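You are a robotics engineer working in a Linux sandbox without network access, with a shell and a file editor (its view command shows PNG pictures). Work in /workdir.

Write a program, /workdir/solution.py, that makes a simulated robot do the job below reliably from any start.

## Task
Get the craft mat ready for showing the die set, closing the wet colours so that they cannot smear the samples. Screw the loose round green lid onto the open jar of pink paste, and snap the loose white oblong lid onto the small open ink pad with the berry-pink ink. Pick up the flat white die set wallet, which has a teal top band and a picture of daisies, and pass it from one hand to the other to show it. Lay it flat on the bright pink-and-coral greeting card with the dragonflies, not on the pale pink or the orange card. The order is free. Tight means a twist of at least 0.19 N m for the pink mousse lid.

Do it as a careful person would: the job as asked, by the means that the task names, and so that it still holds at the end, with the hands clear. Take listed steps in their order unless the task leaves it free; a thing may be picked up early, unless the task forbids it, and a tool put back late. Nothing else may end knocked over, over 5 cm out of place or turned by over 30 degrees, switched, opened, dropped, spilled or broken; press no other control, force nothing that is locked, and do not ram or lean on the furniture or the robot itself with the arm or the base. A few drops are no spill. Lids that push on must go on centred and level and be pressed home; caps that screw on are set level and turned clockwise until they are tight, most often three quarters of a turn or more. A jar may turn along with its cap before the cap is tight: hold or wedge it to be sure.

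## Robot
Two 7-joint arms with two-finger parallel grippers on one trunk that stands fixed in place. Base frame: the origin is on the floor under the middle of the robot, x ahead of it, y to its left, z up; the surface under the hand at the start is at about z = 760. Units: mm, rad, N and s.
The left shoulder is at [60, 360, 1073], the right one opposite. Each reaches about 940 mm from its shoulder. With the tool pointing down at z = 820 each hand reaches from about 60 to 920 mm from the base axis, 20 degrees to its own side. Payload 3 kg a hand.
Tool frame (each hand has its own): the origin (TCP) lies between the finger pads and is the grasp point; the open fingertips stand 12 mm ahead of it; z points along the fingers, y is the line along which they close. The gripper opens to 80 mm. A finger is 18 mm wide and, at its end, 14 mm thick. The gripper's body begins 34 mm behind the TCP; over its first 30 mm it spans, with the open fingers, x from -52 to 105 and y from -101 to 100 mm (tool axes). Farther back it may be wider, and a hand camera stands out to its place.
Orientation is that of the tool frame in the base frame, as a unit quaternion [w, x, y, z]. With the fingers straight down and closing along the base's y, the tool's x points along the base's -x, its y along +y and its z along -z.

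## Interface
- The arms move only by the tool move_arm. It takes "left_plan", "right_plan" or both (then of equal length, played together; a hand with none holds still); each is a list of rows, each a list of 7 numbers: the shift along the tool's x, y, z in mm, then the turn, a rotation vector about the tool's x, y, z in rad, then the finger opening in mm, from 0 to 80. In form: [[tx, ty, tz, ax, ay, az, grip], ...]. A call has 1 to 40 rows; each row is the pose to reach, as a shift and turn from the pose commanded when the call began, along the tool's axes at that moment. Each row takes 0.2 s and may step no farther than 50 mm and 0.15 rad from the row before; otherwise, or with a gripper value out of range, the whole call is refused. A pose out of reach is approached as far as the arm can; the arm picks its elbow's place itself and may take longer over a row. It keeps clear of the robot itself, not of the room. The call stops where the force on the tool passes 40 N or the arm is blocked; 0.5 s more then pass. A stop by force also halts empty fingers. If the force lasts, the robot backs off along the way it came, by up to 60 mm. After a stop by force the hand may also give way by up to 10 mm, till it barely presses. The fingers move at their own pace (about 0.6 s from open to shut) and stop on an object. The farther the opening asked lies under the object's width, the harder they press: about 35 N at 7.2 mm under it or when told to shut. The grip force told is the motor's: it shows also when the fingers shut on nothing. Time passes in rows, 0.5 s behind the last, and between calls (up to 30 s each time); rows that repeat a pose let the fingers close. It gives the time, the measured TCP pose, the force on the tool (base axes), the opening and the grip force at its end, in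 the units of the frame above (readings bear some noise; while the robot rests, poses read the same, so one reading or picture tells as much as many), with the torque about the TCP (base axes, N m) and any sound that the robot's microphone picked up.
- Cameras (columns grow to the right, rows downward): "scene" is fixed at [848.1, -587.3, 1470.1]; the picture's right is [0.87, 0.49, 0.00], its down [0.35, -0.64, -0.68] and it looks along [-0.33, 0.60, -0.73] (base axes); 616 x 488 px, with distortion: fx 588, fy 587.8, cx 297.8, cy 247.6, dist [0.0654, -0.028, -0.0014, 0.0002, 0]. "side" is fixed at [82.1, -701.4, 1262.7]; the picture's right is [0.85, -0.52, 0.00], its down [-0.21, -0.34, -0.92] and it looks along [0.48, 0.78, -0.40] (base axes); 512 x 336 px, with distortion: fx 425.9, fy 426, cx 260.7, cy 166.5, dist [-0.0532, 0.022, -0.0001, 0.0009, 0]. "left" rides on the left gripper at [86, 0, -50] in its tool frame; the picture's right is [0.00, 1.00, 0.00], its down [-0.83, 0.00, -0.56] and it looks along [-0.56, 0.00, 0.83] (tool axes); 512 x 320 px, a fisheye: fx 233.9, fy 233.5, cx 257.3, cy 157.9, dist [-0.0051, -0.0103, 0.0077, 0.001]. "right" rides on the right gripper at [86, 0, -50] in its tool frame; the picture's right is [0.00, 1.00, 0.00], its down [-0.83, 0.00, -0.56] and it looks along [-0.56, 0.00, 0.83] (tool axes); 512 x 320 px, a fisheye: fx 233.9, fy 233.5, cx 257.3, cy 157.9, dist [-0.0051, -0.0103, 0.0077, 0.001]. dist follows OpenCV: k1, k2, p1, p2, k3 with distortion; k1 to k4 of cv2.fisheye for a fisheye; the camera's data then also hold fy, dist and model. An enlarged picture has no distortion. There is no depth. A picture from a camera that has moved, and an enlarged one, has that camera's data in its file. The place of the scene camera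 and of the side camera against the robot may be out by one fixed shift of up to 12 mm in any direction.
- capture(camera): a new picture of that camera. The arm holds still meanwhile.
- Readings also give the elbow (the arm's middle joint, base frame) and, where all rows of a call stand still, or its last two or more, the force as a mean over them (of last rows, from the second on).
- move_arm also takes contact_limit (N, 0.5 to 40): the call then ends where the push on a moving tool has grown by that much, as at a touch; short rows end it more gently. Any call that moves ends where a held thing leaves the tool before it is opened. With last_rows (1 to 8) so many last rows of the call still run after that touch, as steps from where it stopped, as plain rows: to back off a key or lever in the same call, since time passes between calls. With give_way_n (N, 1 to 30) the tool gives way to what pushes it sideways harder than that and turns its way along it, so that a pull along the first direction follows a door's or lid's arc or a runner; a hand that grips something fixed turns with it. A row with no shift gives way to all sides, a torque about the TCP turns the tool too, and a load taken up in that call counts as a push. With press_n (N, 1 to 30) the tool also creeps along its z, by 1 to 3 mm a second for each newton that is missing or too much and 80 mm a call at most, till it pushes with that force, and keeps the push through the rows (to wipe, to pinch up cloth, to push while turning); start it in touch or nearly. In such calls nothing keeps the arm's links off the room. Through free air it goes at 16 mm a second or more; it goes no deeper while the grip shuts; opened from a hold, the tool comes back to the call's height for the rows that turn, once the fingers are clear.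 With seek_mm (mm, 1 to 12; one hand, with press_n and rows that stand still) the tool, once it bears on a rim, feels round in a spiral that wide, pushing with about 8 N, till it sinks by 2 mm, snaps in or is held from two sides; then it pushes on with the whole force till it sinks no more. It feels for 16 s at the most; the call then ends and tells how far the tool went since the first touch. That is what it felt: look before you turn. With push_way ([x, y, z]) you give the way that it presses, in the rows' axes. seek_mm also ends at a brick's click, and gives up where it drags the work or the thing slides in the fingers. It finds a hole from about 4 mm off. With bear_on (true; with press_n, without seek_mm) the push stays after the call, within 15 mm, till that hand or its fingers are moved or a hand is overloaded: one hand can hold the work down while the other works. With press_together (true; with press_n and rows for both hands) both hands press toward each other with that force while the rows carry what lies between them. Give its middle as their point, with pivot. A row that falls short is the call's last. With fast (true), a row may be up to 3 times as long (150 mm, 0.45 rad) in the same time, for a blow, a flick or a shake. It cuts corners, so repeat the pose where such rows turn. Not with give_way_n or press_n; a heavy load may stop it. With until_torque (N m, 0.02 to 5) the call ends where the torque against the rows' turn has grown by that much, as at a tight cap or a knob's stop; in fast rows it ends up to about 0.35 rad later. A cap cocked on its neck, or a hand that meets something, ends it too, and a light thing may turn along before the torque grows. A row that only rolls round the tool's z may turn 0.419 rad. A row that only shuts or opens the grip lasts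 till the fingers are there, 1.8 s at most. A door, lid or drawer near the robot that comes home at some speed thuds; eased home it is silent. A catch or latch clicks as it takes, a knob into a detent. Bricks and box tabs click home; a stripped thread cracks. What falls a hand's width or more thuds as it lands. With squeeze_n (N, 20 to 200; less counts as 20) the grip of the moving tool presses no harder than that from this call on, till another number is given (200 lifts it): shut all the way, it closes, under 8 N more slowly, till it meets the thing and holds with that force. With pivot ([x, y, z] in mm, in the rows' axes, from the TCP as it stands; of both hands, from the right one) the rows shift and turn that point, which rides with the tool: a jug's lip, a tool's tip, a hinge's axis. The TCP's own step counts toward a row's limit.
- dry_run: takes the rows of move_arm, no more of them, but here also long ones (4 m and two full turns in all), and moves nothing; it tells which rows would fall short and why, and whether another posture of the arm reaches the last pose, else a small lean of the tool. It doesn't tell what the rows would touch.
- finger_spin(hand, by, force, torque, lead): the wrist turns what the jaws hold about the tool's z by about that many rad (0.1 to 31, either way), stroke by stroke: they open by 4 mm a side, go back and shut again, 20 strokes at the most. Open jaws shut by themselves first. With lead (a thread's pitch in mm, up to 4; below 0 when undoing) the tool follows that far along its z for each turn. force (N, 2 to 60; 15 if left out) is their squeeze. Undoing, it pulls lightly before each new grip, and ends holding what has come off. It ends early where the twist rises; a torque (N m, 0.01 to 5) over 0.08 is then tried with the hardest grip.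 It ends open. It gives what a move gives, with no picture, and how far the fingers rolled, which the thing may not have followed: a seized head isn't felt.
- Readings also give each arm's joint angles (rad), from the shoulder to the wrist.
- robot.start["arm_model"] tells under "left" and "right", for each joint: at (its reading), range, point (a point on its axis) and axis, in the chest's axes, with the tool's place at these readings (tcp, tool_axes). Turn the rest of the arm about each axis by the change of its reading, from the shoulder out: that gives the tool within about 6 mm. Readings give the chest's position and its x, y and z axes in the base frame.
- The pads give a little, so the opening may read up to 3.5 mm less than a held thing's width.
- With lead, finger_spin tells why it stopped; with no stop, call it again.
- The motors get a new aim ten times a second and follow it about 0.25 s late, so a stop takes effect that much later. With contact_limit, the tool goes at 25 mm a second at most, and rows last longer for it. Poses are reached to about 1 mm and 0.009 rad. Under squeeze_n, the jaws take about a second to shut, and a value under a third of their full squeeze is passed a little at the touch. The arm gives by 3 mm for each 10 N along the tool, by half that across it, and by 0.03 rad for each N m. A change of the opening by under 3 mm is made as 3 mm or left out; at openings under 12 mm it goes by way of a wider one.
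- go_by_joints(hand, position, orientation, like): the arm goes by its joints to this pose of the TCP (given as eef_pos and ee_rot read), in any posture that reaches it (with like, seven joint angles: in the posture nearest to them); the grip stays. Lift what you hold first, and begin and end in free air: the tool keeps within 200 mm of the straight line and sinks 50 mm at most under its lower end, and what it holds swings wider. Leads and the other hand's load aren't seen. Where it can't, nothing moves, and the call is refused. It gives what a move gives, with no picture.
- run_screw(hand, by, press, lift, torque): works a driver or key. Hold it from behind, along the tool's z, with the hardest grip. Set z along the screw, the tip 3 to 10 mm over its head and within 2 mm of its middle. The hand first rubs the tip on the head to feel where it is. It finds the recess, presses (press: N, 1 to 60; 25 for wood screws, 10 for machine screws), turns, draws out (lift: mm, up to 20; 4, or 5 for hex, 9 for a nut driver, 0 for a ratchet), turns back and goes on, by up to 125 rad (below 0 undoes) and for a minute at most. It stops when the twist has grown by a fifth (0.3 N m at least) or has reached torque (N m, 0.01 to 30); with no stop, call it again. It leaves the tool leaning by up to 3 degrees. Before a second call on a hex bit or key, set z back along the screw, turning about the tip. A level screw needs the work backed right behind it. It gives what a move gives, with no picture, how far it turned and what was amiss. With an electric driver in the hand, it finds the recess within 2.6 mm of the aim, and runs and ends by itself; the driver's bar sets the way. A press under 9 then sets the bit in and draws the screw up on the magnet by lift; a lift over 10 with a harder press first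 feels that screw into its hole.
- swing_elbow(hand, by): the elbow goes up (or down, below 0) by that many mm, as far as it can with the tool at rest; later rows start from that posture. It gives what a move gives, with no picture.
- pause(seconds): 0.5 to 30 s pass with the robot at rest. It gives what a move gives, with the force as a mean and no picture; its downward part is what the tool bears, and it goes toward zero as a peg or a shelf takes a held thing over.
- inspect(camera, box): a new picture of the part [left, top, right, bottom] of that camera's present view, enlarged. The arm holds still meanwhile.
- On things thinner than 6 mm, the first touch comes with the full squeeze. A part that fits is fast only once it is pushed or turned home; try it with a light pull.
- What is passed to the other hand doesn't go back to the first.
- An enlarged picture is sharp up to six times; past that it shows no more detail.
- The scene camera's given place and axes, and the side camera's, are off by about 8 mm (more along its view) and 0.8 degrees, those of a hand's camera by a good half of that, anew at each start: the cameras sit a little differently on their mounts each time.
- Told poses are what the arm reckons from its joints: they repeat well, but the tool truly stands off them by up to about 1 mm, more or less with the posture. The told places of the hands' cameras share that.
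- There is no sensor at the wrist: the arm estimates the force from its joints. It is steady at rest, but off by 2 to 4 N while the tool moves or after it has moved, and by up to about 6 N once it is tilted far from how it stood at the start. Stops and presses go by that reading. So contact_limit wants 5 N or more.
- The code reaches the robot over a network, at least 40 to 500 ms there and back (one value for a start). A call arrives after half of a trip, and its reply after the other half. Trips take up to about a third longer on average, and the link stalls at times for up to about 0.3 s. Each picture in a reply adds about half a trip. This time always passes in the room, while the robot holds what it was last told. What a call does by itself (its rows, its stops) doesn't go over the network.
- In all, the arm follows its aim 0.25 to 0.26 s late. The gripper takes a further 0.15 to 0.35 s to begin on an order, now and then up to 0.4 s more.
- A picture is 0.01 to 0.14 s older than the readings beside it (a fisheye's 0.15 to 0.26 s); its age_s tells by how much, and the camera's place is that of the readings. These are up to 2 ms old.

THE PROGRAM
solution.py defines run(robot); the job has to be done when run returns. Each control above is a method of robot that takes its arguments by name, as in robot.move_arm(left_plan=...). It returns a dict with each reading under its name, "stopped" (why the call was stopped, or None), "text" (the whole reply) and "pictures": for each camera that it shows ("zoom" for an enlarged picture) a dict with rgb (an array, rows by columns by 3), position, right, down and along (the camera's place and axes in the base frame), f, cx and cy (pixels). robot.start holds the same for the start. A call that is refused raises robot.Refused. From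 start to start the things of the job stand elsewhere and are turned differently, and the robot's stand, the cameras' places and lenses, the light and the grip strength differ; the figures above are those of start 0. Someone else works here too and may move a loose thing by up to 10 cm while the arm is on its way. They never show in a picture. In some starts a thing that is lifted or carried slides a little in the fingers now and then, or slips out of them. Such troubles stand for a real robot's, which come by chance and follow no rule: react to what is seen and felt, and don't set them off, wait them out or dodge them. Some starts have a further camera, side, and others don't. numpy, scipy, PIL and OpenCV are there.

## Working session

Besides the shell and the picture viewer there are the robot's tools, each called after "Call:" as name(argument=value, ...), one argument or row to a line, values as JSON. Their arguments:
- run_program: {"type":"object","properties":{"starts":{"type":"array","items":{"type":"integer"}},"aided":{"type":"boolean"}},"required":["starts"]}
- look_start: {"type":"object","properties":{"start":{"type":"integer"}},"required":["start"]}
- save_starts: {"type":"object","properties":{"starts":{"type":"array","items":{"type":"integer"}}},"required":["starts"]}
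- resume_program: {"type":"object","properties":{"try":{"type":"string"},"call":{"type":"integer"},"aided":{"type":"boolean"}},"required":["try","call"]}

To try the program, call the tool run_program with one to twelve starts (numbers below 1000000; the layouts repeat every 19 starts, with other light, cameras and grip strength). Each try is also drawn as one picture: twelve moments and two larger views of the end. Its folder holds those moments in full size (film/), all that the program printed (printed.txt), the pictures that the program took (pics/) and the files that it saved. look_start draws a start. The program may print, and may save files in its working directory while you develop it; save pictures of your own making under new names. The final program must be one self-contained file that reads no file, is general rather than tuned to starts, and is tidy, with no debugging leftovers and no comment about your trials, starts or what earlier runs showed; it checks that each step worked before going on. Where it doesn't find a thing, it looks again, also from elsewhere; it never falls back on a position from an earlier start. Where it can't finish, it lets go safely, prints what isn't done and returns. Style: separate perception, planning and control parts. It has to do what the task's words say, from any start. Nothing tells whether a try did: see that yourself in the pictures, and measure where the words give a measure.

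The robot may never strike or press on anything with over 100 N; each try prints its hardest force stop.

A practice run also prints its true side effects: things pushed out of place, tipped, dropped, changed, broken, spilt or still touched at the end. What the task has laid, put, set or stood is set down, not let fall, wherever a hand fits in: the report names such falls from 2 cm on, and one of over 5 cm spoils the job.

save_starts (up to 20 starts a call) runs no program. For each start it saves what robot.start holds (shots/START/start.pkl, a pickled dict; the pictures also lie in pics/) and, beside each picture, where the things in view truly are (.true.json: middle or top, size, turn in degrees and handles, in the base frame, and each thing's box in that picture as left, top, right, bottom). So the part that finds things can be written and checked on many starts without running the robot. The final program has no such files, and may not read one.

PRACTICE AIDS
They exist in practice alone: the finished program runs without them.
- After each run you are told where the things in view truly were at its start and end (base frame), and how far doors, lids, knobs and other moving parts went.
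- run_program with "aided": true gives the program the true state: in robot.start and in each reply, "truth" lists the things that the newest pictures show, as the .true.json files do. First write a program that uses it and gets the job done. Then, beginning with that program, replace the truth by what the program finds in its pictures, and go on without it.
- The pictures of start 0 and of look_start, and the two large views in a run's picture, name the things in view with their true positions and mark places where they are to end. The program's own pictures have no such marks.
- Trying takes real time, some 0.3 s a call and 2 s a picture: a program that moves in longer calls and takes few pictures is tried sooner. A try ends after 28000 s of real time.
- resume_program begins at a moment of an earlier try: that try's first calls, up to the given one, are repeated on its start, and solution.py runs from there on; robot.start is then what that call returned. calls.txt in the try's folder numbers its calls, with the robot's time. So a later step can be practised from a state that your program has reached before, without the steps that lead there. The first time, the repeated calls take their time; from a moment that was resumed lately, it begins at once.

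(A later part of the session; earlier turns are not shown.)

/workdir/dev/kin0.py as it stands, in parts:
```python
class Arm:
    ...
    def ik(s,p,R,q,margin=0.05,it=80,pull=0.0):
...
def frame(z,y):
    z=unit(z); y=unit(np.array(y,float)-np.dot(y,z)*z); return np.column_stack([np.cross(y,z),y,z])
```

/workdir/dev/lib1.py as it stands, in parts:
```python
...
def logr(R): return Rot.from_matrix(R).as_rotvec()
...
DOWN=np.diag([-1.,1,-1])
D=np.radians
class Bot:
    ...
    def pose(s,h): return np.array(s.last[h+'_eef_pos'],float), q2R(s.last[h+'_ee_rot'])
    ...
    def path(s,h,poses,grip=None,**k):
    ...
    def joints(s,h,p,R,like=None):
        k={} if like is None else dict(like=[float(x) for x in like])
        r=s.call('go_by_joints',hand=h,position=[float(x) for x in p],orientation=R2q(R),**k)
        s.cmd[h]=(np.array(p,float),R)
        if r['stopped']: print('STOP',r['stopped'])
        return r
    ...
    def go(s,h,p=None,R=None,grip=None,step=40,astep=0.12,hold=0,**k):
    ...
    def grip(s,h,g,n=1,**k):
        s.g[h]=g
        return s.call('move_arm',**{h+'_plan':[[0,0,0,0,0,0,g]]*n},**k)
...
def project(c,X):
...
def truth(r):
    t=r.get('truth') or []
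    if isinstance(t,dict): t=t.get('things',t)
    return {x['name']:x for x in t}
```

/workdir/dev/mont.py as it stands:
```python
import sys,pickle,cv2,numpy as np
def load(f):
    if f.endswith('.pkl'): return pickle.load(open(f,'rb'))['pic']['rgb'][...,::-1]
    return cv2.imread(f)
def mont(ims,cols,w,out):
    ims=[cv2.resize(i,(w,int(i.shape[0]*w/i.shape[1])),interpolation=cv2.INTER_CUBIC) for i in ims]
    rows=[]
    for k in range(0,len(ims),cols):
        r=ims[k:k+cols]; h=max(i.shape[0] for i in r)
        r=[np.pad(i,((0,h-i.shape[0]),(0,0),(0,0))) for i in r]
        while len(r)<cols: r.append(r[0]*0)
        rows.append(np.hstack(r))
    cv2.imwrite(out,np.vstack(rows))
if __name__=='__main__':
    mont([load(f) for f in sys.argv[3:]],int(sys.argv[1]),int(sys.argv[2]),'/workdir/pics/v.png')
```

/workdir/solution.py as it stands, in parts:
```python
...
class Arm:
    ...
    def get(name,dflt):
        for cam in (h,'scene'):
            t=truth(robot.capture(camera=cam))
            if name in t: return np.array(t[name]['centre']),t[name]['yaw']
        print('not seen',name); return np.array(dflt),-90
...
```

View /workdir/pics/v.png

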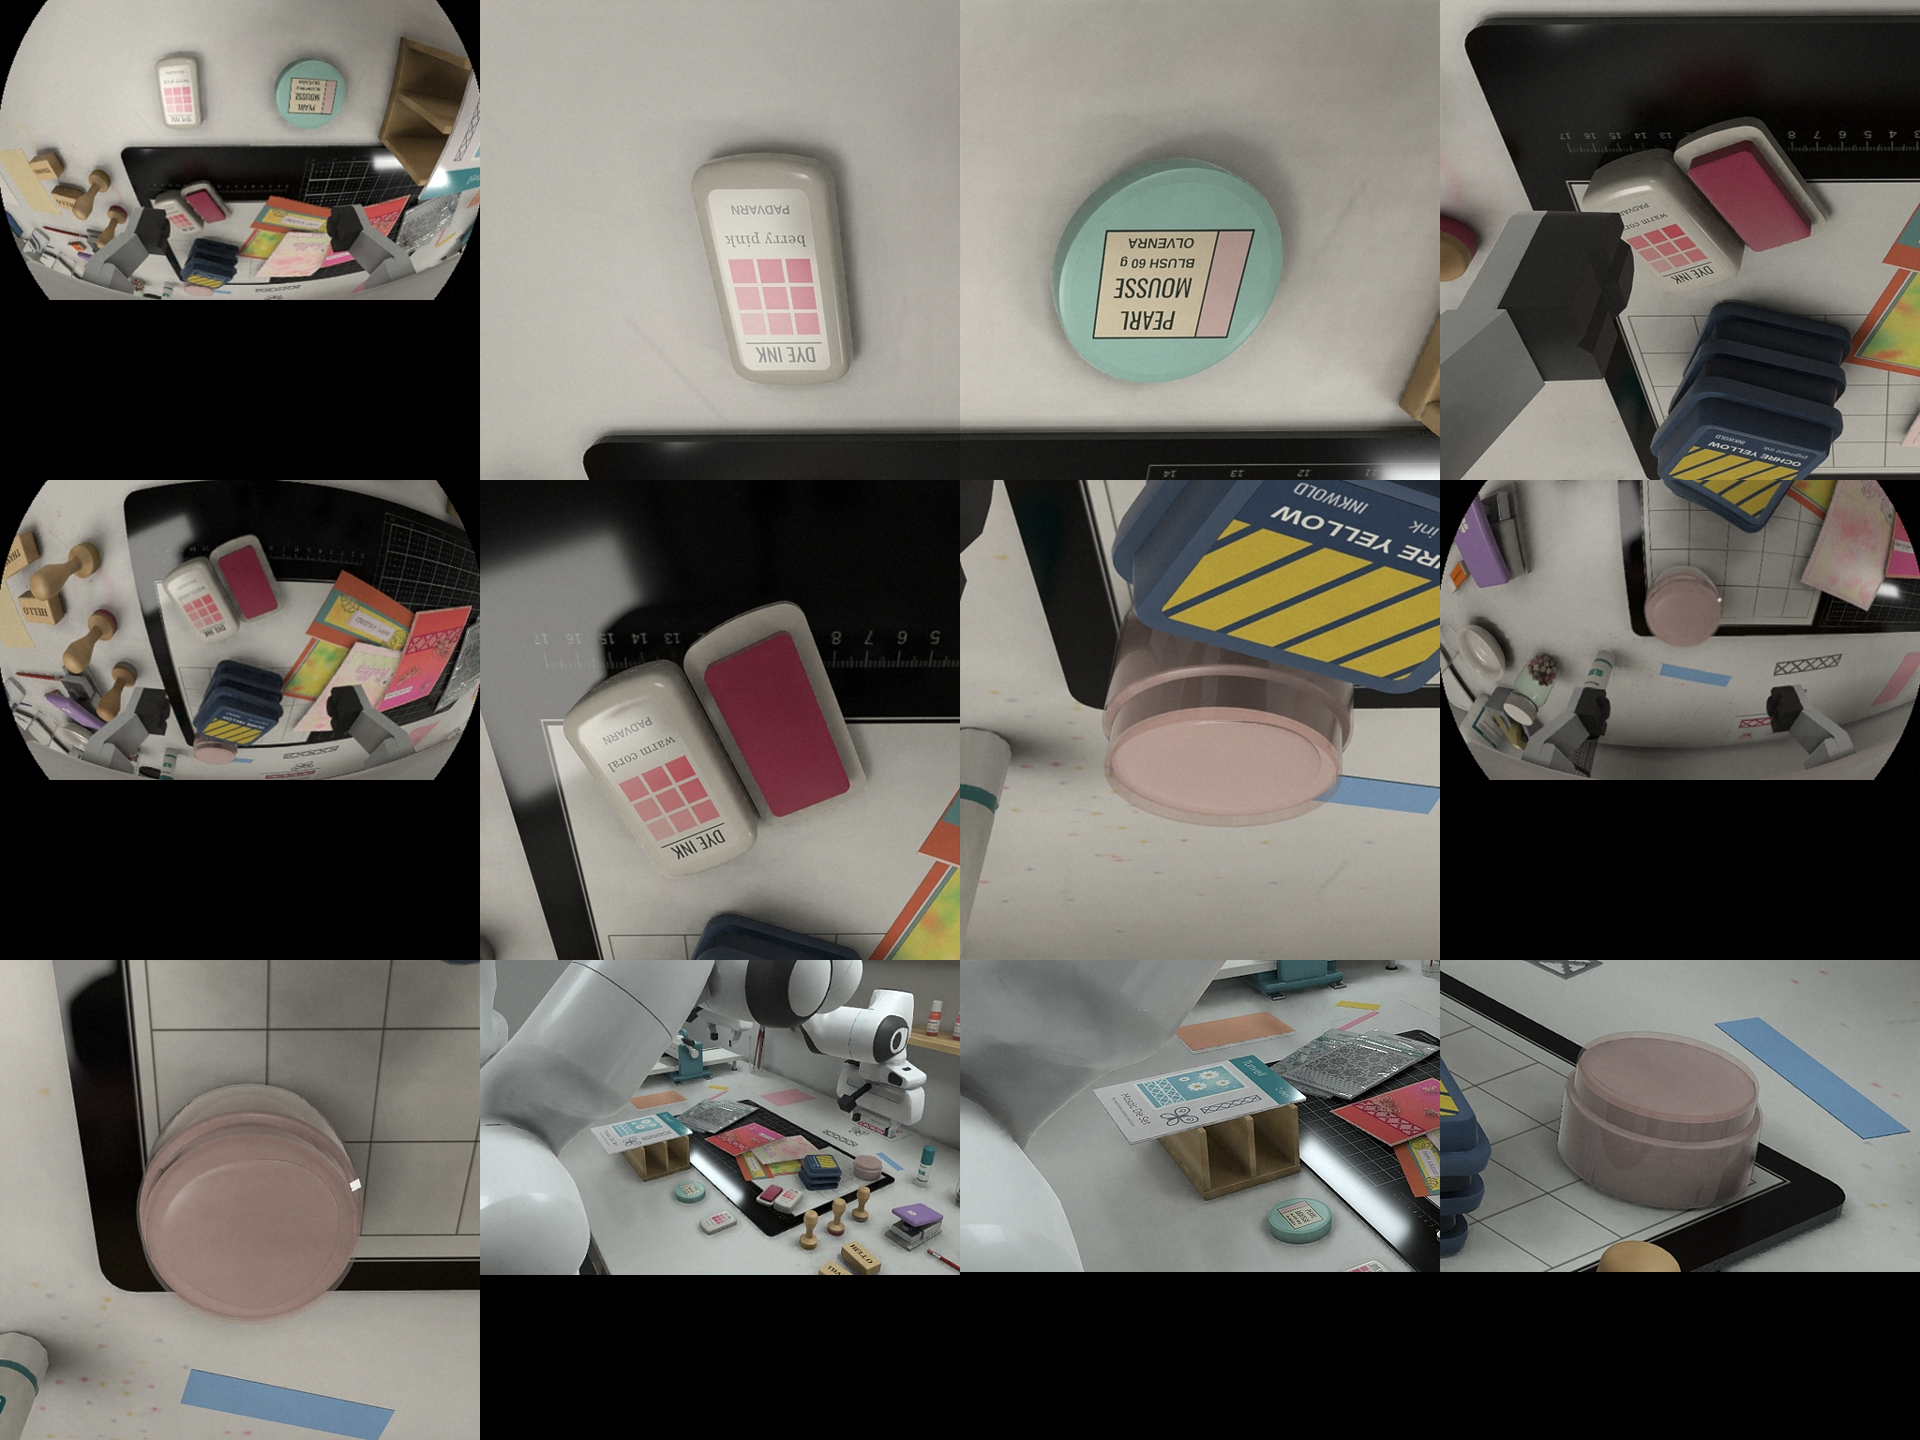

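```bash
cd /workdir; python3 - <<'E'
import pickle,numpy as np
for s in range(19):
    st=pickle.load(open(f'shots/{s}/start.pkl','rb'))
    print(s,np.round(st['left_eef_pos']),np.round(st['right_eef_pos']),st['left_ee_rot'],st['right_ee_rot'],np.round(st['chest position']),list(st['pictures']), st['pictures']['right']['rgb'].shape, round(st['pictures']['right']['f']))
print({k:v for k,v in st['pictures']['right'].items() if k!='rgb'})
print(st['arm_model']['right']['range'])
E
python3 dev/mont.py 3 640 runs/005_start0/{a,e,f,c_side,g_scene,k_scene}.pkl
```

```text
0 [ 593.  127. 1046.] [ 483. -269. 1004.] [0.0, 0.0, 1.0, 0.0] [0.0, 0.0, 1.0, 0.0] [  -0.   -0. 1073.] ['scene', 'right', 'left', 'side'] (320, 512, 3) 234
1 [ 540.  191. 1063.] [ 449. -736. 1057.] [0.0, 0.0, 1.0, 0.0] [0.001, -0.002, 1.0, -0.001] [   0.   -0. 1073.] ['scene', 'right', 'left', 'side'] (320, 512, 3) 234
2 [641. 183. 983.] [ 610. -309. 1061.] [0.0, 0.0, 1.0, 0.0] [0.0, 0.0, 1.0, 0.0] [  -0.    0. 1073.] ['scene', 'right', 'left', 'side'] (320, 512, 3) 234
3 [ 672.  166. 1014.] [ 487. -320. 1035.] [0.0, 0.0, 1.0, 0.0] [0.0, 0.001, 1.0, 0.0] [   0.   -0. 1073.] ['scene', 'right', 'left', 'side'] (320, 512, 3) 234
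4 [ 495.  188. 1013.] [ 592. -185. 1066.] [0.0, 0.001, 1.0, 0.0] [0.0, 0.0, 1.0, 0.0] [   0.   -0. 1073.] ['scene', 'right', 'left', 'side'] (320, 512, 3) 234
5 [ 567.  145. 1065.] [ 336. -677. 1022.] [0.0, 0.0, 1.0, 0.0] [0.001, 0.001, 1.0, -0.001] [  -0.    0. 1073.] ['scene', 'right', 'left', 'side'] (320, 512, 3) 234
6 [487. 236. 998.] [ 595. -141. 1034.] [0.001, 0.0, 1.0, 0.0] [0.0, 0.0, 1.0, 0.0] [   0.    0. 1073.] ['scene', 'right', 'left', 'side'] (320, 512, 3) 234
7 [ 541.  164. 1062.] [ 546. -251. 1003.] [0.0, 0.0, 1.0, 0.0] [0.0, 0.001, 1.0, 0.0] [   0.    0. 1073.] ['scene', 'right', 'left', 'side'] (320, 512, 3) 234
8 [620. 283. 994.] [ 506. -254. 1015.] [0.0, 0.0, 1.0, 0.0] [0.0, 0.0, 1.0, -0.001] [   0.    0. 1073.] ['scene', 'right', 'left', 'side'] (320, 512, 3) 234
9 [ 537.  175. 1076.] [ 548. -281. 1041.] [0.0, 0.0, 1.0, 0.0] [0.001, -0.001, 1.0, 0.0] [   0.    0. 1073.] ['scene', 'right', 'left', 'side'] (320, 512, 3) 234
10 [ 552.  265. 1078.] [ 482. -248. 1057.] [0.0, 0.0, 1.0, 0.0] [0.0, 0.0, 1.0, 0.0] [  -0.    0. 1073.] ['scene', 'right', 'left', 'side'] (320, 512, 3) 234
11 [480. 222. 988.] [ 591. -180. 1057.] [0.0, 0.0, 1.0, 0.0] [0.0, 0.0, 1.0, 0.0] [   0.   -0. 1073.] ['scene', 'right', 'left', 'side'] (320, 512, 3) 234
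12 [ 598.  277. 1072.] [ 485. -261. 1001.] [0.0, 0.0, 1.0, 0.0] [0.0, 0.001, 1.0, 0.0] [   0.    0. 1073.] ['scene', 'right', 'left', 'side'] (320, 512, 3) 234
13 [ 547.  144. 1000.] [ 580. -315. 1022.] [0.0, 0.0, 1.0, 0.0] [0.0, 0.0, 1.0, 0.0] [  -0.    0. 1073.] ['scene', 'right', 'left', 'side'] (320, 512, 3) 234
14 [481. 236. 988.] [ 530. -253. 1039.] [0.0, 0.0, 1.0, 0.0] [0.0, 0.0, 1.0, 0.0] [   0.    0. 1073.] ['scene', 'right', 'left', 'side'] (320, 512, 3) 234
15 [ 553.  294. 1063.] [ 488. -180. 1013.] [0.001, 0.001, 1.0, 0.0] [0.0, 0.0, 1.0, 0.0] [   0.    0. 1073.] ['scene', 'right', 'left', 'side'] (320, 512, 3) 234
16 [ 626.  215. 1064.] [ 582. -258. 1019.] [0.0, 0.0, 1.0, 0.0] [0.0, 0.001, 1.0, -0.001] [   0.   -0. 1073.] ['scene', 'right', 'left', 'side'] (320, 512, 3) 234
17 [486. 201. 997.] [ 515. -235.  986.] [-0.001, 0.001, 1.0, 0.0] [0.0, 0.0, 1.0, 0.0] [   0.    0. 1073.] ['scene', 'right', 'left', 'side'] (320, 512, 3) 234
18 [ 523.  261. 1056.] [ 581. -276. 1036.] [0.0, 0.001, 1.0, 0.0] [0.0, 0.0, 1.0, 0.0] [  -0.    0. 1073.] ['scene', 'right', 'left', 'side'] (320, 512, 3) 234
{'position': array([ 494.4, -275.5, 1085.8]), 'right': array([1.e-04, 1.e+00, 2.e-04]), 'down': array([ 8.278e-01, -2.000e-04,  5.610e-01]), 'along': array([ 5.610e-01,  1.000e-04, -8.278e-01]), 'f': 233.9, 'cx': 257.3, 'cy': 157.9, 'fy': 233.5, 'dist': array([-0.0051, -0.0103,  0.0077,  0.001 ]), 'model': 'fisheye', 'age_s': 0.215}
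[[-2.86234, 2.86234], [-1.72788, 1.72788], [-2.86234, 2.86234], [0.10472, 3.03687], [-2.86234, 2.86234], [-0.57596, 3.12414], [-3.64774, 2.07694]]
```

View /workdir/pics/v.png

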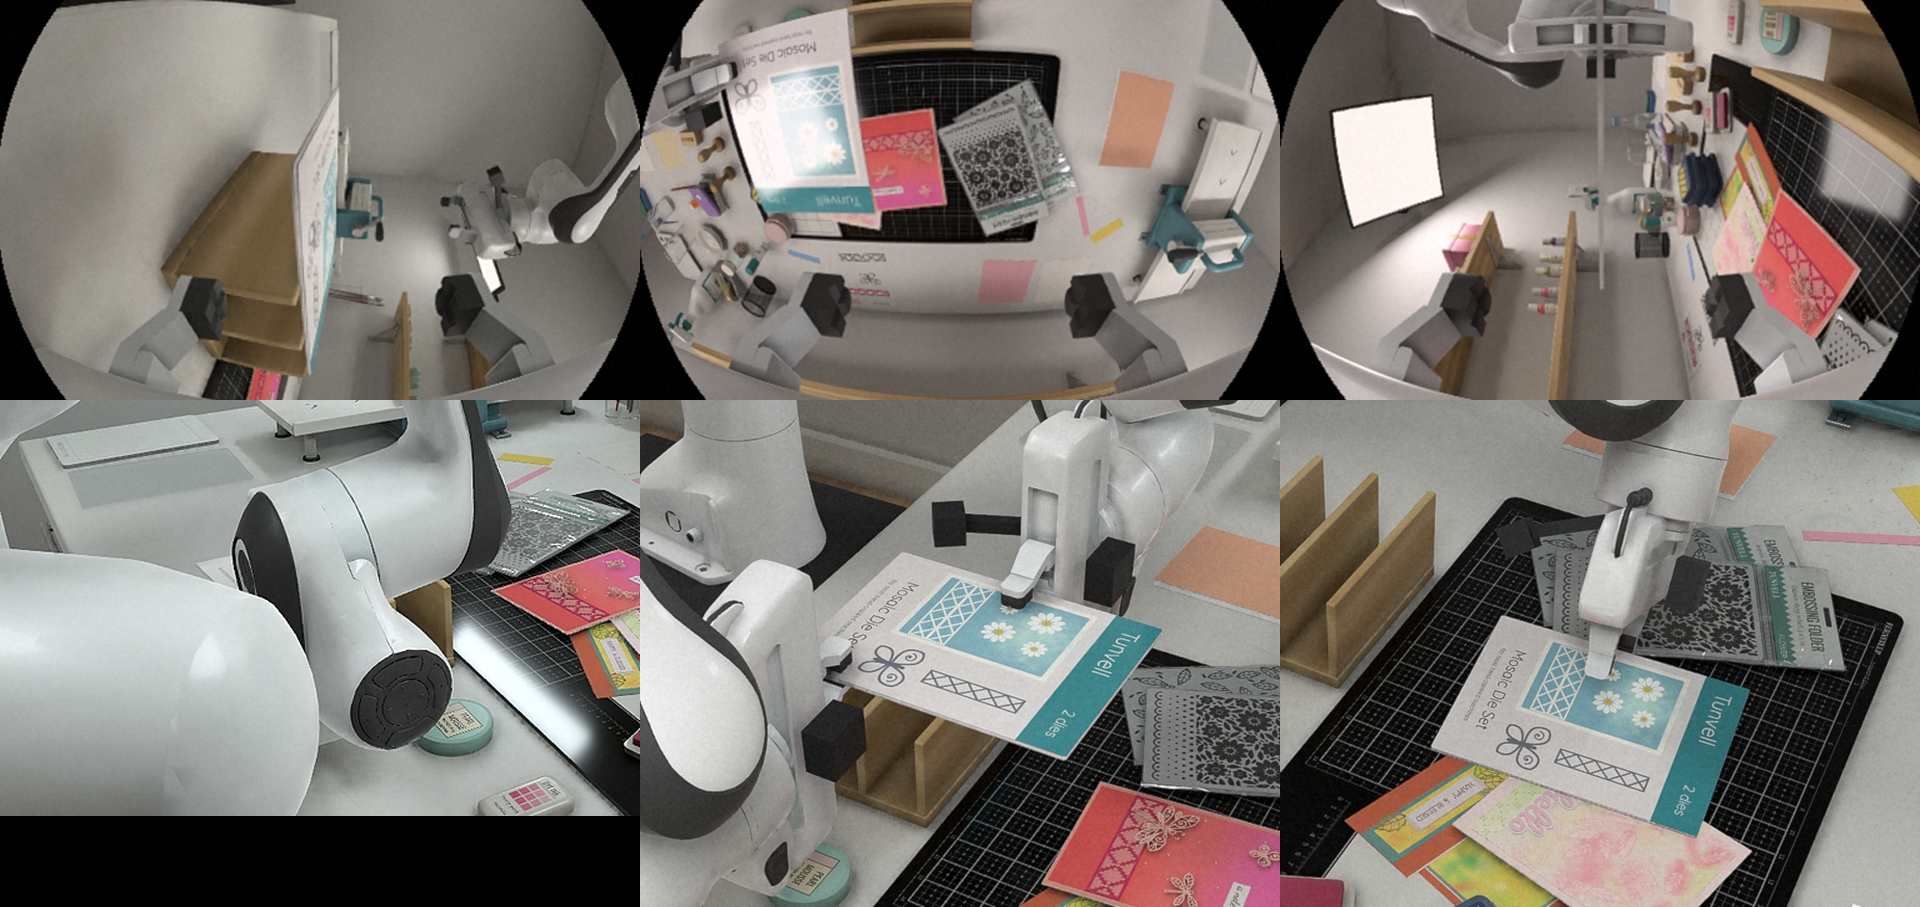

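```bash
cd /workdir; cat > dev/e6.py <<'E'
import os
def lean(A,f):
    e=np.array([np.cos(A),np.sin(A),0]);up=np.array([0,0,1.]);z=e*np.sin(f)-up*np.cos(f);x=e*np.cos(f)+up*np.sin(f)
    return np.column_stack([x,np.cross(z,x),z])
CAM=np.array([86,0,-50.])
def posture(arm,p,R):
    best=None
    for q7 in (-2.8,-0.8,1.2):
        q=arm.ik(np.array(p,float),R,np.array([0.1,0,0,2.0,0,1.1,q7]))
        if q is not None:
            m=np.sum(((q-np.array([0,0,0,1.8,0,1.3,-0.8]))/(arm.hi-arm.lo))**2)
            if best is None or m<best[0]: best=(m,q)
    return None if best is None else best[1]
SURVEY={'right':[(330,-150,1100,180,0),(560,-330,1100,230,0),(780,-250,1100,300,10),(760,-50,1100,360,25),(540,-100,1100,350,32),(380,-20,1130,300,30)],
        'left':[(300,200,1130,180,0),(540,330,1100,130,0),(680,130,1100,170,25),(480,60,1120,240,10),(400,150,1140,190,32)]}
def run(robot):
    b=Bot(robot); arms={h:Arm(robot.start,h) for h in ('left','right')}
    data=[dict(tag='start',start={k:v for k,v in robot.start.items()})]; log=open('log.txt','w')
    T=truth(robot.start)
    def keep(tag,h,pic,r):
        data.append(dict(tag=tag,hand=h,pic=pic,pose=b.pose(h),width=b.last[h+'_grip_width'],truth=r.get('truth')))
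        T.update(truth(r))
    def snap(tag,h):
        r=robot.capture(camera=h); keep(tag,h,r['pictures'][h],r); return r['pictures'][h]
    def zoom(tag,h,pic,X,rad):
        X=np.array(X,float); u,v=project(pic,X[None])[0]; half=pic['f']*np.arcsin(min(.9,rad/np.linalg.norm(X-pic['position'])))
        box=[int(max(0,u-half)),int(max(0,v-half)),int(min(512,u+half)),int(min(320,v+half))]
        r=robot.inspect(camera=h,box=box); keep(tag,h,r['pictures']['zoom'],r)
    def travel(h,p,R):
        q=posture(arms[h],p,R)
        r=b.joints(h,p,R,q); print(h,p,None if q is None else q,r[h+'_joint angles'],r['time'],file=log)
    def camat(h,c,A,f):
        R=lean(D(A),D(f)); travel(h,np.array(c,float)-R@CAM,R)
    def C(n): return np.array(T[n]['centre'],float)
    b.go('right',[*b.cmd['right'][0][:2],1060]); b.go('left',[*b.cmd['left'][0][:2],1060])
    travel('right',[400,-420,1060],DOWN)
    for s in SURVEY['left']: camat('left',s[:3],*s[3:]); snap('survey','left')
    travel('left',[400,420,1060],DOWN)
    h='right'
    for s in SURVEY[h]: camat(h,s[:3],*s[3:]); snap('survey',h)
    # pad lid
    c=C('pink dye pad lid'); R=lean(D(-90),0)
    travel(h,c+[0,50,130],R); b.go(h,c+[0,50,75]); p=snap('padlid',h); zoom('padlid_z',h,p,c,55)
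    b.go(h,c+[0,0,50]); p=snap('padlid2',h); zoom('padlid2_z',h,p,c,50)
    c=C('pink dye pad lid')
    for i in range(12):
        d=[np.zeros(3),np.array([.5,0,0]),np.array([0,0,2.]),np.array([0,0,8.])][i//3]*(1 if i%2 else -1)
        b.go(h,b.cmd[h][0]+d); print('fine',d,b.pose(h)[0]-b.cmd[h][0],logr(b.pose(h)[1]@R.T)*1000,file=log)
    b.go(h,[*c[:2],790]); b.go(h,[*c[:2],774.5],step=10); b.grip(h,0); b.go(h,[*c[:2],860])
    pad=C('pink dye ink pad'); Rb=lean(D(-66),0)
    b.go(h,[*(pad-Rb[:,0]*55)[:2],860],Rb); b.go(h,[*(pad-Rb[:,0]*55)[:2],845]); p=snap('pad',h); zoom('pad_z',h,p,pad+[0,0,6],48); zoom('padlid_held',h,p,b.pose(h)[0]-[0,0,4],42)
    pad=C('pink dye ink pad')
    b.go(h,[*pad[:2],830]); b.go(h,[*pad[:2],801]); b.go(h,[*pad[:2],780],step=2,contact_limit=6)
    r=b.grip(h,0,n=10,press_n=25); print('snap' in r['text'],b.pose(h)[0],file=log); b.grip(h,80); b.go(h,[*pad[:2],860]); b.cmd[h]=b.pose(h)
    b.go(h,[*(pad-Rb[:,0]*55)[:2],845],Rb); p=snap('padclosed',h); zoom('padclosed_z',h,p,pad+[0,0,10],55)
    b.go(h,b.cmd[h][0]+[0,0,100])
    # green lid
    c=C('pink mousse lid'); R=lean(D(30),D(25)); e=np.array([np.cos(D(30)),np.sin(D(30)),0])
    travel(h,c+[0,0,200],R); b.go(h,c+[0,0,125]-e*30); p=snap('lid',h); zoom('lid_z',h,p,c,55)
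    R=lean(D(45),D(25)); c=C('pink mousse lid')
    b.go(h,[*c[:2],890],R); b.go(h,[*c[:2],830],R); p=snap('lid2',h); zoom('lid2_z',h,p,c,50); c=C('pink mousse lid')
    b.go(h,[*c[:2],795]); b.go(h,[*c[:2],776.5],step=8); b.grip(h,0); b.go(h,[*c[:2],960])
    jar=C('pink mousse jar'); R=lean(D(30),D(25))
    travel(h,[*(jar-e*57)[:2],950],R); b.go(h,[*(jar-e*57)[:2],875]); p=snap('jar',h); zoom('jar_z',h,p,jar+[0,0,15],44); zoom('lid_held',h,p,b.pose(h)[0]-[0,0,8],44)
    jar=C('pink mousse jar')
    b.go(h,[*jar[:2],860]); p=snap('jar2',h); zoom('jar2_z',h,p,jar+[0,0,15],44)
    b.go(h,[*jar[:2],828]); print('over',b.pose(h)[0]-jar,file=log); b.go(h,[*jar[:2],800],step=2,contact_limit=6); print('touch',b.pose(h)[0]-jar,file=log)
    b.grip(h,80); b.go(h,[*jar[:2],875]); b.go(h,[*(jar-e*57)[:2],875]); p=snap('jarclosed',h); zoom('jarclosed_z',h,p,jar+[0,0,20],48)
    b.go(h,b.cmd[h][0]+[0,0,100])
    # wallet
    w=C('die set wallet'); off=w-[362,130,848]; off[2]=0
    th=np.arcsin(22/135); R=frame([0,np.cos(th),-np.sin(th)],[0,0,1])
    travel(h,off+[330,-100,1000],R); b.go(h,off+[292,10,871],R); snap('wallet_side',h)
    b.go(h,off+[292,70,871],R,step=5,contact_limit=8)
    b.path(h,[b.cmd[h]]*8,grip=list(np.linspace(70,0,8))); b.grip(h,0)
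    b.go(h,off+[292,70,950],R,step=20); b.go(h,[430,-30,960],frame([0,1,0],[0,0,1]),step=25)
    for cam in [(480,200,1200,130,0),(560,60,1220,170,25)]:
        camat('left',cam[:3],*cam[3:]); snap('wallet_held','left')
    pickle.dump(data,open('data.pkl','wb'))
E
cat dev/lib1.py dev/kin0.py dev/e6.py > solution.py
python3 - <<'E'
exec(open('/workdir/solution.py').read())
st=pickle.load(open('/workdir/shots/0/start.pkl','rb'))
for h in SURVEY:
    a=Arm(st,h)
    for s in SURVEY[h]:
        R=lean(D(s[3]),D(s[4])); print(h,s,posture(a,np.array(s[:3])-R@CAM,R))
E
```

```text
right (330, -150, 1100, 180, 0) [ 0.07 -0.42  0.44  2.53  0.21  1.01  0.37]
right (560, -330, 1100, 230, 0) [ 0.12  0.07  0.05  2.04 -0.    1.03 -0.7 ]
right (780, -250, 1100, 300, 10) [ 0.19  0.5   0.12  1.48 -0.25  1.14 -1.69]
right (760, -50, 1100, 360, 25) [ 0.24  0.4   0.25  1.79 -0.51  0.62 -2.32]
right (540, -100, 1100, 350, 32) [ 0.33 -0.15  0.26  2.51 -0.79  0.48 -1.72]
right (380, -20, 1130, 300, 30) [ 0.52 -0.    0.55  2.14 -0.45  1.32 -0.83]
left (300, 200, 1130, 180, 0) [-0.01 -0.64  0.42  2.6   0.27  1.15  0.22]
left (540, 330, 1100, 130, 0) [ 0.14  0.01  0.04  2.11 -0.    1.02 -0.7 ]
left (680, 130, 1100, 170, 25) None
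left (480, 60, 1120, 240, 10) [ 0.24 -0.07  0.18  2.19  0.22  1.05  1.35]
left (400, 150, 1140, 190, 32) [ 0.22 -0.02  0.13  2.12  0.27  1.54  0.45]
```

```bash
cd /workdir; sed -i 's/(680,130,1100,170,25)/(720,170,1100,60,20)/' dev/e6.py; cat dev/lib1.py dev/kin0.py dev/e6.py > solution.py
```

```text
(no output)
```

Call:
run_program(
  starts=[20,34],
  aided=true,
)

```text
start 20: the program ran to its end; ended at 135 s after 104 calls; force stops 0; side effects: die wallet is still touched; die wallet cover is still touched; picture: runs/007_start20/film.png
truly, at the start (base frame, mm): pink mousse jar middle [831.0, -167.0, 784.0], turned 65.0 degrees; pink dye ink pad middle [589.0, -107.0, 773.0], turned -66.0 degrees; die set wallet middle [412.0, 180.0, 848.0], turned -90.0 degrees; dragonfly greeting card middle [696.0, 149.0, 769.0], turned -85.0 degrees; yellow blending tool middle [560.0, -255.0, 796.0], turned -90.0 degrees; die wallet cover middle [412.0, 180.0, 850.0], turned to -0.0 degrees (shut 0.0, open 178.0); pink blending tool middle [630.0, -255.0, 796.0], turned -90.0 degrees; pink dye pad lid middle [450.0, -120.0, 766.0], turned -90.0 degrees; wooden stamp middle [535.0, -355.0, 772.0], turned -82.0 degrees; coral dye pad lid middle [606.0, -144.0, 778.0], turned -66.0 degrees; coral dye ink pad middle [606.0, -144.0, 773.0], turned -66.0 degrees; wooden stamp middle [600.0, -340.0, 772.0], turned -96.0 degrees; wooden card rack middle [440.0, 180.0, 803.0], turned -90.0 degrees; white blending tool middle [700.0, -252.0, 796.0], turned -90.0 degrees; yellow pigment pad lid middle [719.0, -118.0, 815.0], turned -119.0 degrees; yellow pigment ink pad middle [719.0, -118.0, 809.0], turned -119.0 degrees
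truly, at the end (base frame, mm): pink mousse jar middle [831.0, -167.0, 784.0], turned 65.0 degrees; pink dye ink pad middle [591.0, -105.0, 773.0], turned -66.0 degrees; die set wallet middle [501.0, 33.0, 959.0], turned -90.0 degrees; dragonfly greeting card middle [696.0, 149.0, 769.0], turned -85.0 degrees; die wallet cover middle [501.0, 33.0, 961.0], turned to -0.1 degrees (shut 0.0, open 178.0); pink dye pad lid middle [591.0, -105.0, 778.0], turned -66.0 degrees; wooden card rack middle [440.0, 180.0, 803.0], turned -90.0 degrees; coral dye pad lid middle [606.0, -144.0, 778.0], turned -66.0 degrees; coral dye ink pad middle [606.0, -144.0, 773.0], turned -66.0 degrees; orange card flap middle [635.0, 25.0, 768.0], turned to -0.0 degrees (shut 0.0, open 178.0); yellow blending tool middle [560.0, -255.0, 796.0], turned -90.0 degrees; orange greeting card middle [677.0, 12.0, 767.0], turned -111.0 degrees; yellow pigment pad lid middle [719.0, -118.0, 815.0], turned -119.0 degrees; yellow pigment ink pad middle [719.0, -118.0, 809.0], turned -119.0 degrees; red pigment pad lid middle [720.0, -116.0, 797.0], turned -114.0 degrees; pink blending tool middle [630.0, -255.0, 796.0], turned -90.0 degrees
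truly, parts that move: die wallet cover turns from 0 (shut) to 178 (open) degrees: -0 at the start, -0.1 to -0 on the way, -0.1 at the end; leaf folder flap turns from 0 (shut) to 178 (open) degrees: -0 at the start, -0 to -0 on the way, -0 at the end; flower folder flap turns from 0 (shut) to 178 (open) degrees: -0 at the start, -0 to -0 on the way, -0 at the end; dragonfly greeting card front turns from 0 (shut) to 178 (open) degrees: -0 at the start, -0 to -0 on the way, -0 at the end; white card blank front turns from 0 (shut) to 178 (open) degrees: 2.4 at the start, 2.4 to 2.4 on the way, 2.4 at the end; pale pink greeting card front turns from 0 (shut) to 178 (open) degrees: -0 at the start, -0 to -0 on the way, -0 at the end; orange card flap turns from 0 (shut) to 178 (open) degrees: -0 at the start, -0 to -0 on the way, -0 at the end; peach card blank front turns from 0 (shut) to 178 (open) degrees: 2.4 at the start, 2.4 to 2.4 on the way, 2.4 at the end
STOP stopped in row 8 (right hand): the force on the tool changed by as much as was asked; the commanded pose now lies on the row's line, as far along as the tool got
STOP stopped in row 11 (right hand): the force on the tool changed by as much as was asked; the commanded pose now lies on the row's line, as far along as the tool got

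start 34: the program ran to its end; ended at 130 s after 104 calls; force stops 0; side effects: die wallet is still touched; die wallet cover is still touched; picture: runs/007_start34/film.png
truly, at the start (base frame, mm): pink mousse jar middle [889.0, -105.0, 784.0], turned 56.0 degrees; pink dye ink pad middle [639.0, -57.0, 773.0], turned -66.0 degrees; die set wallet middle [462.0, 230.0, 848.0], turned -90.0 degrees; dragonfly greeting card middle [746.0, 199.0, 769.0], turned -85.0 degrees; die wallet cover middle [462.0, 230.0, 850.0], turned to -0.0 degrees (shut 0.0, open 178.0); yellow blending tool middle [610.0, -205.0, 796.0], turned -90.0 degrees; pink blending tool middle [680.0, -205.0, 796.0], turned -90.0 degrees; wooden card rack middle [490.0, 230.0, 803.0], turned -90.0 degrees; coral dye pad lid middle [656.0, -94.0, 778.0], turned -66.0 degrees; wooden stamp middle [650.0, -290.0, 772.0], turned -96.0 degrees; wooden stamp middle [585.0, -305.0, 772.0], turned -82.0 degrees; coral dye ink pad middle [656.0, -94.0, 773.0], turned -66.0 degrees; white blending tool middle [750.0, -202.0, 796.0], turned -90.0 degrees; pink dye pad lid middle [500.0, -70.0, 766.0], turned -90.0 degrees; yellow pigment pad lid middle [770.0, -68.0, 815.0], turned -119.0 degrees; yellow pigment ink pad middle [770.0, -68.0, 809.0], turned -119.0 degrees
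truly, at the end (base frame, mm): pink mousse jar middle [889.0, -105.0, 784.0], turned 56.0 degrees; pink dye ink pad middle [642.0, -56.0, 773.0], turned -66.0 degrees; die set wallet middle [500.0, 34.0, 959.0], turned -90.0 degrees; dragonfly greeting card middle [746.0, 199.0, 769.0], turned -85.0 degrees; die wallet cover middle [500.0, 34.0, 961.0], turned to -0.0 degrees (shut 0.0, open 178.0); pink dye pad lid middle [642.0, -56.0, 778.0], turned -66.0 degrees; coral dye pad lid middle [656.0, -94.0, 778.0], turned -66.0 degrees; coral dye ink pad middle [656.0, -94.0, 773.0], turned -66.0 degrees; yellow blending tool middle [610.0, -205.0, 796.0], turned -90.0 degrees; wooden card rack middle [490.0, 230.0, 803.0], turned -90.0 degrees; orange card flap middle [685.0, 75.0, 768.0], turned to -0.0 degrees (shut 0.0, open 178.0); pink blending tool middle [680.0, -205.0, 796.0], turned -90.0 degrees; orange greeting card middle [727.0, 62.0, 767.0], turned -111.0 degrees; wooden stamp middle [585.0, -305.0, 772.0], turned -82.0 degrees; yellow pigment pad lid middle [770.0, -68.0, 815.0], turned -119.0 degrees; yellow pigment ink pad middle [770.0, -68.0, 809.0], turned -119.0 degrees
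truly, parts that move: die wallet cover turns from 0 (shut) to 178 (open) degrees: -0 at the start, -0 to -0 on the way, -0 at the end; dragonfly greeting card front turns from 0 (shut) to 178 (open) degrees: -0 at the start, -0 to -0 on the way, -0 at the end; flower folder flap turns from 0 (shut) to 178 (open) degrees: -0 at the start, -0 to -0 on the way, -0 at the end; leaf folder flap turns from 0 (shut) to 178 (open) degrees: -0 at the start, -0 to -0 on the way, -0 at the end; orange card flap turns from 0 (shut) to 178 (open) degrees: -0 at the start, -0 to -0 on the way, -0 at the end; white card blank front turns from 0 (shut) to 178 (open) degrees: 2.4 at the start, 2.4 to 2.4 on the way, 2.4 at the end; pale pink greeting card front turns from 0 (shut) to 178 (open) degrees: -0 at the start, -0 to -0 on the way, -0 at the end; peach card blank front turns from 0 (shut) to 178 (open) degrees: 2.4 at the start, 2.4 to 2.4 on the way, 2.4 at the end
STOP stopped in row 10 (right hand): the force on the tool changed by as much as was asked; the commanded pose now lies on the row's line, as far along as the tool got
STOP stopped in row 12 (right hand): the force on the tool changed by as much as was asked; the commanded pose now lies on the row's line, as far along as the tool got
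```

```bash
cd /workdir; grep -v '^left\|^right' runs/007_start20/log.txt; grep -v '^left\|^right' runs/007_start34/log.txt | tail -3; cat > dev/show.py <<'E'
import sys,pickle,cv2,numpy as np
sys.path.insert(0,'/workdir/dev')
from mont import mont
cols,w=int(sys.argv[1]),int(sys.argv[2]); tags=sys.argv[3].split(',')
ims=[]
for run in sys.argv[4:]:
    for d in pickle.load(open(f'/workdir/runs/{run}/data.pkl','rb')):
        if d['tag'] in tags: ims.append(np.ascontiguousarray(d['pic']['rgb'][...,::-1]))
mont(ims,cols,w,'/workdir/pics/v.png')
E
python3 dev/show.py 4 480 survey,wallet_held 007_start20
```

```text
fine [-0. -0. -0.] [ 0.5 -0.4  0. ] [-1.41  1.41  2.83]
fine [0. 0. 0.] [ 0.4 -0.4 -0.1] [-1.41  1.41  2.83]
fine [-0. -0. -0.] [ 0.5 -0.4  0. ] [-1.41  1.41  2.83]
fine [0.5 0.  0. ] [ 0.  -0.4  0. ] [-1.41  1.41  2.83]
fine [-0.5 -0.  -0. ] [ 0.5 -0.4  0. ] [-1.41  1.41  2.83]
fine [0.5 0.  0. ] [ 0.  -0.4  0. ] [-1.41  1.41  2.83]
fine [-0. -0. -2.] [-0.1 -0.4 -0.1] [-1.41  1.41  2.83]
fine [0. 0. 2.] [-0.3 -0.4  0. ] [-1.41  1.41  2.83]
fine [-0. -0. -2.] [-0.1 -0.2  0. ] [-1.41  1.41  2.83]
fine [0. 0. 8.] [-0.3 -0.4 -0.3] [-1.41  1.41  2.83]
fine [-0. -0. -8.] [-0.1 -0.4 -0.3] [-1.41  1.41  2.83]
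fine [0. 0. 8.] [-0.1 -0.5 -0.3] [-1.41  1.41  2.83]
True [ 590.8 -105.2  788.4]
over [ 0.2  0.2 44. ]
touch [ 0.4 -0.2 28.9]
True [641.5 -55.5 786.4]
over [ 0.1 -0.3 44. ]
touch [ 0.2  0.6 28.3]
```

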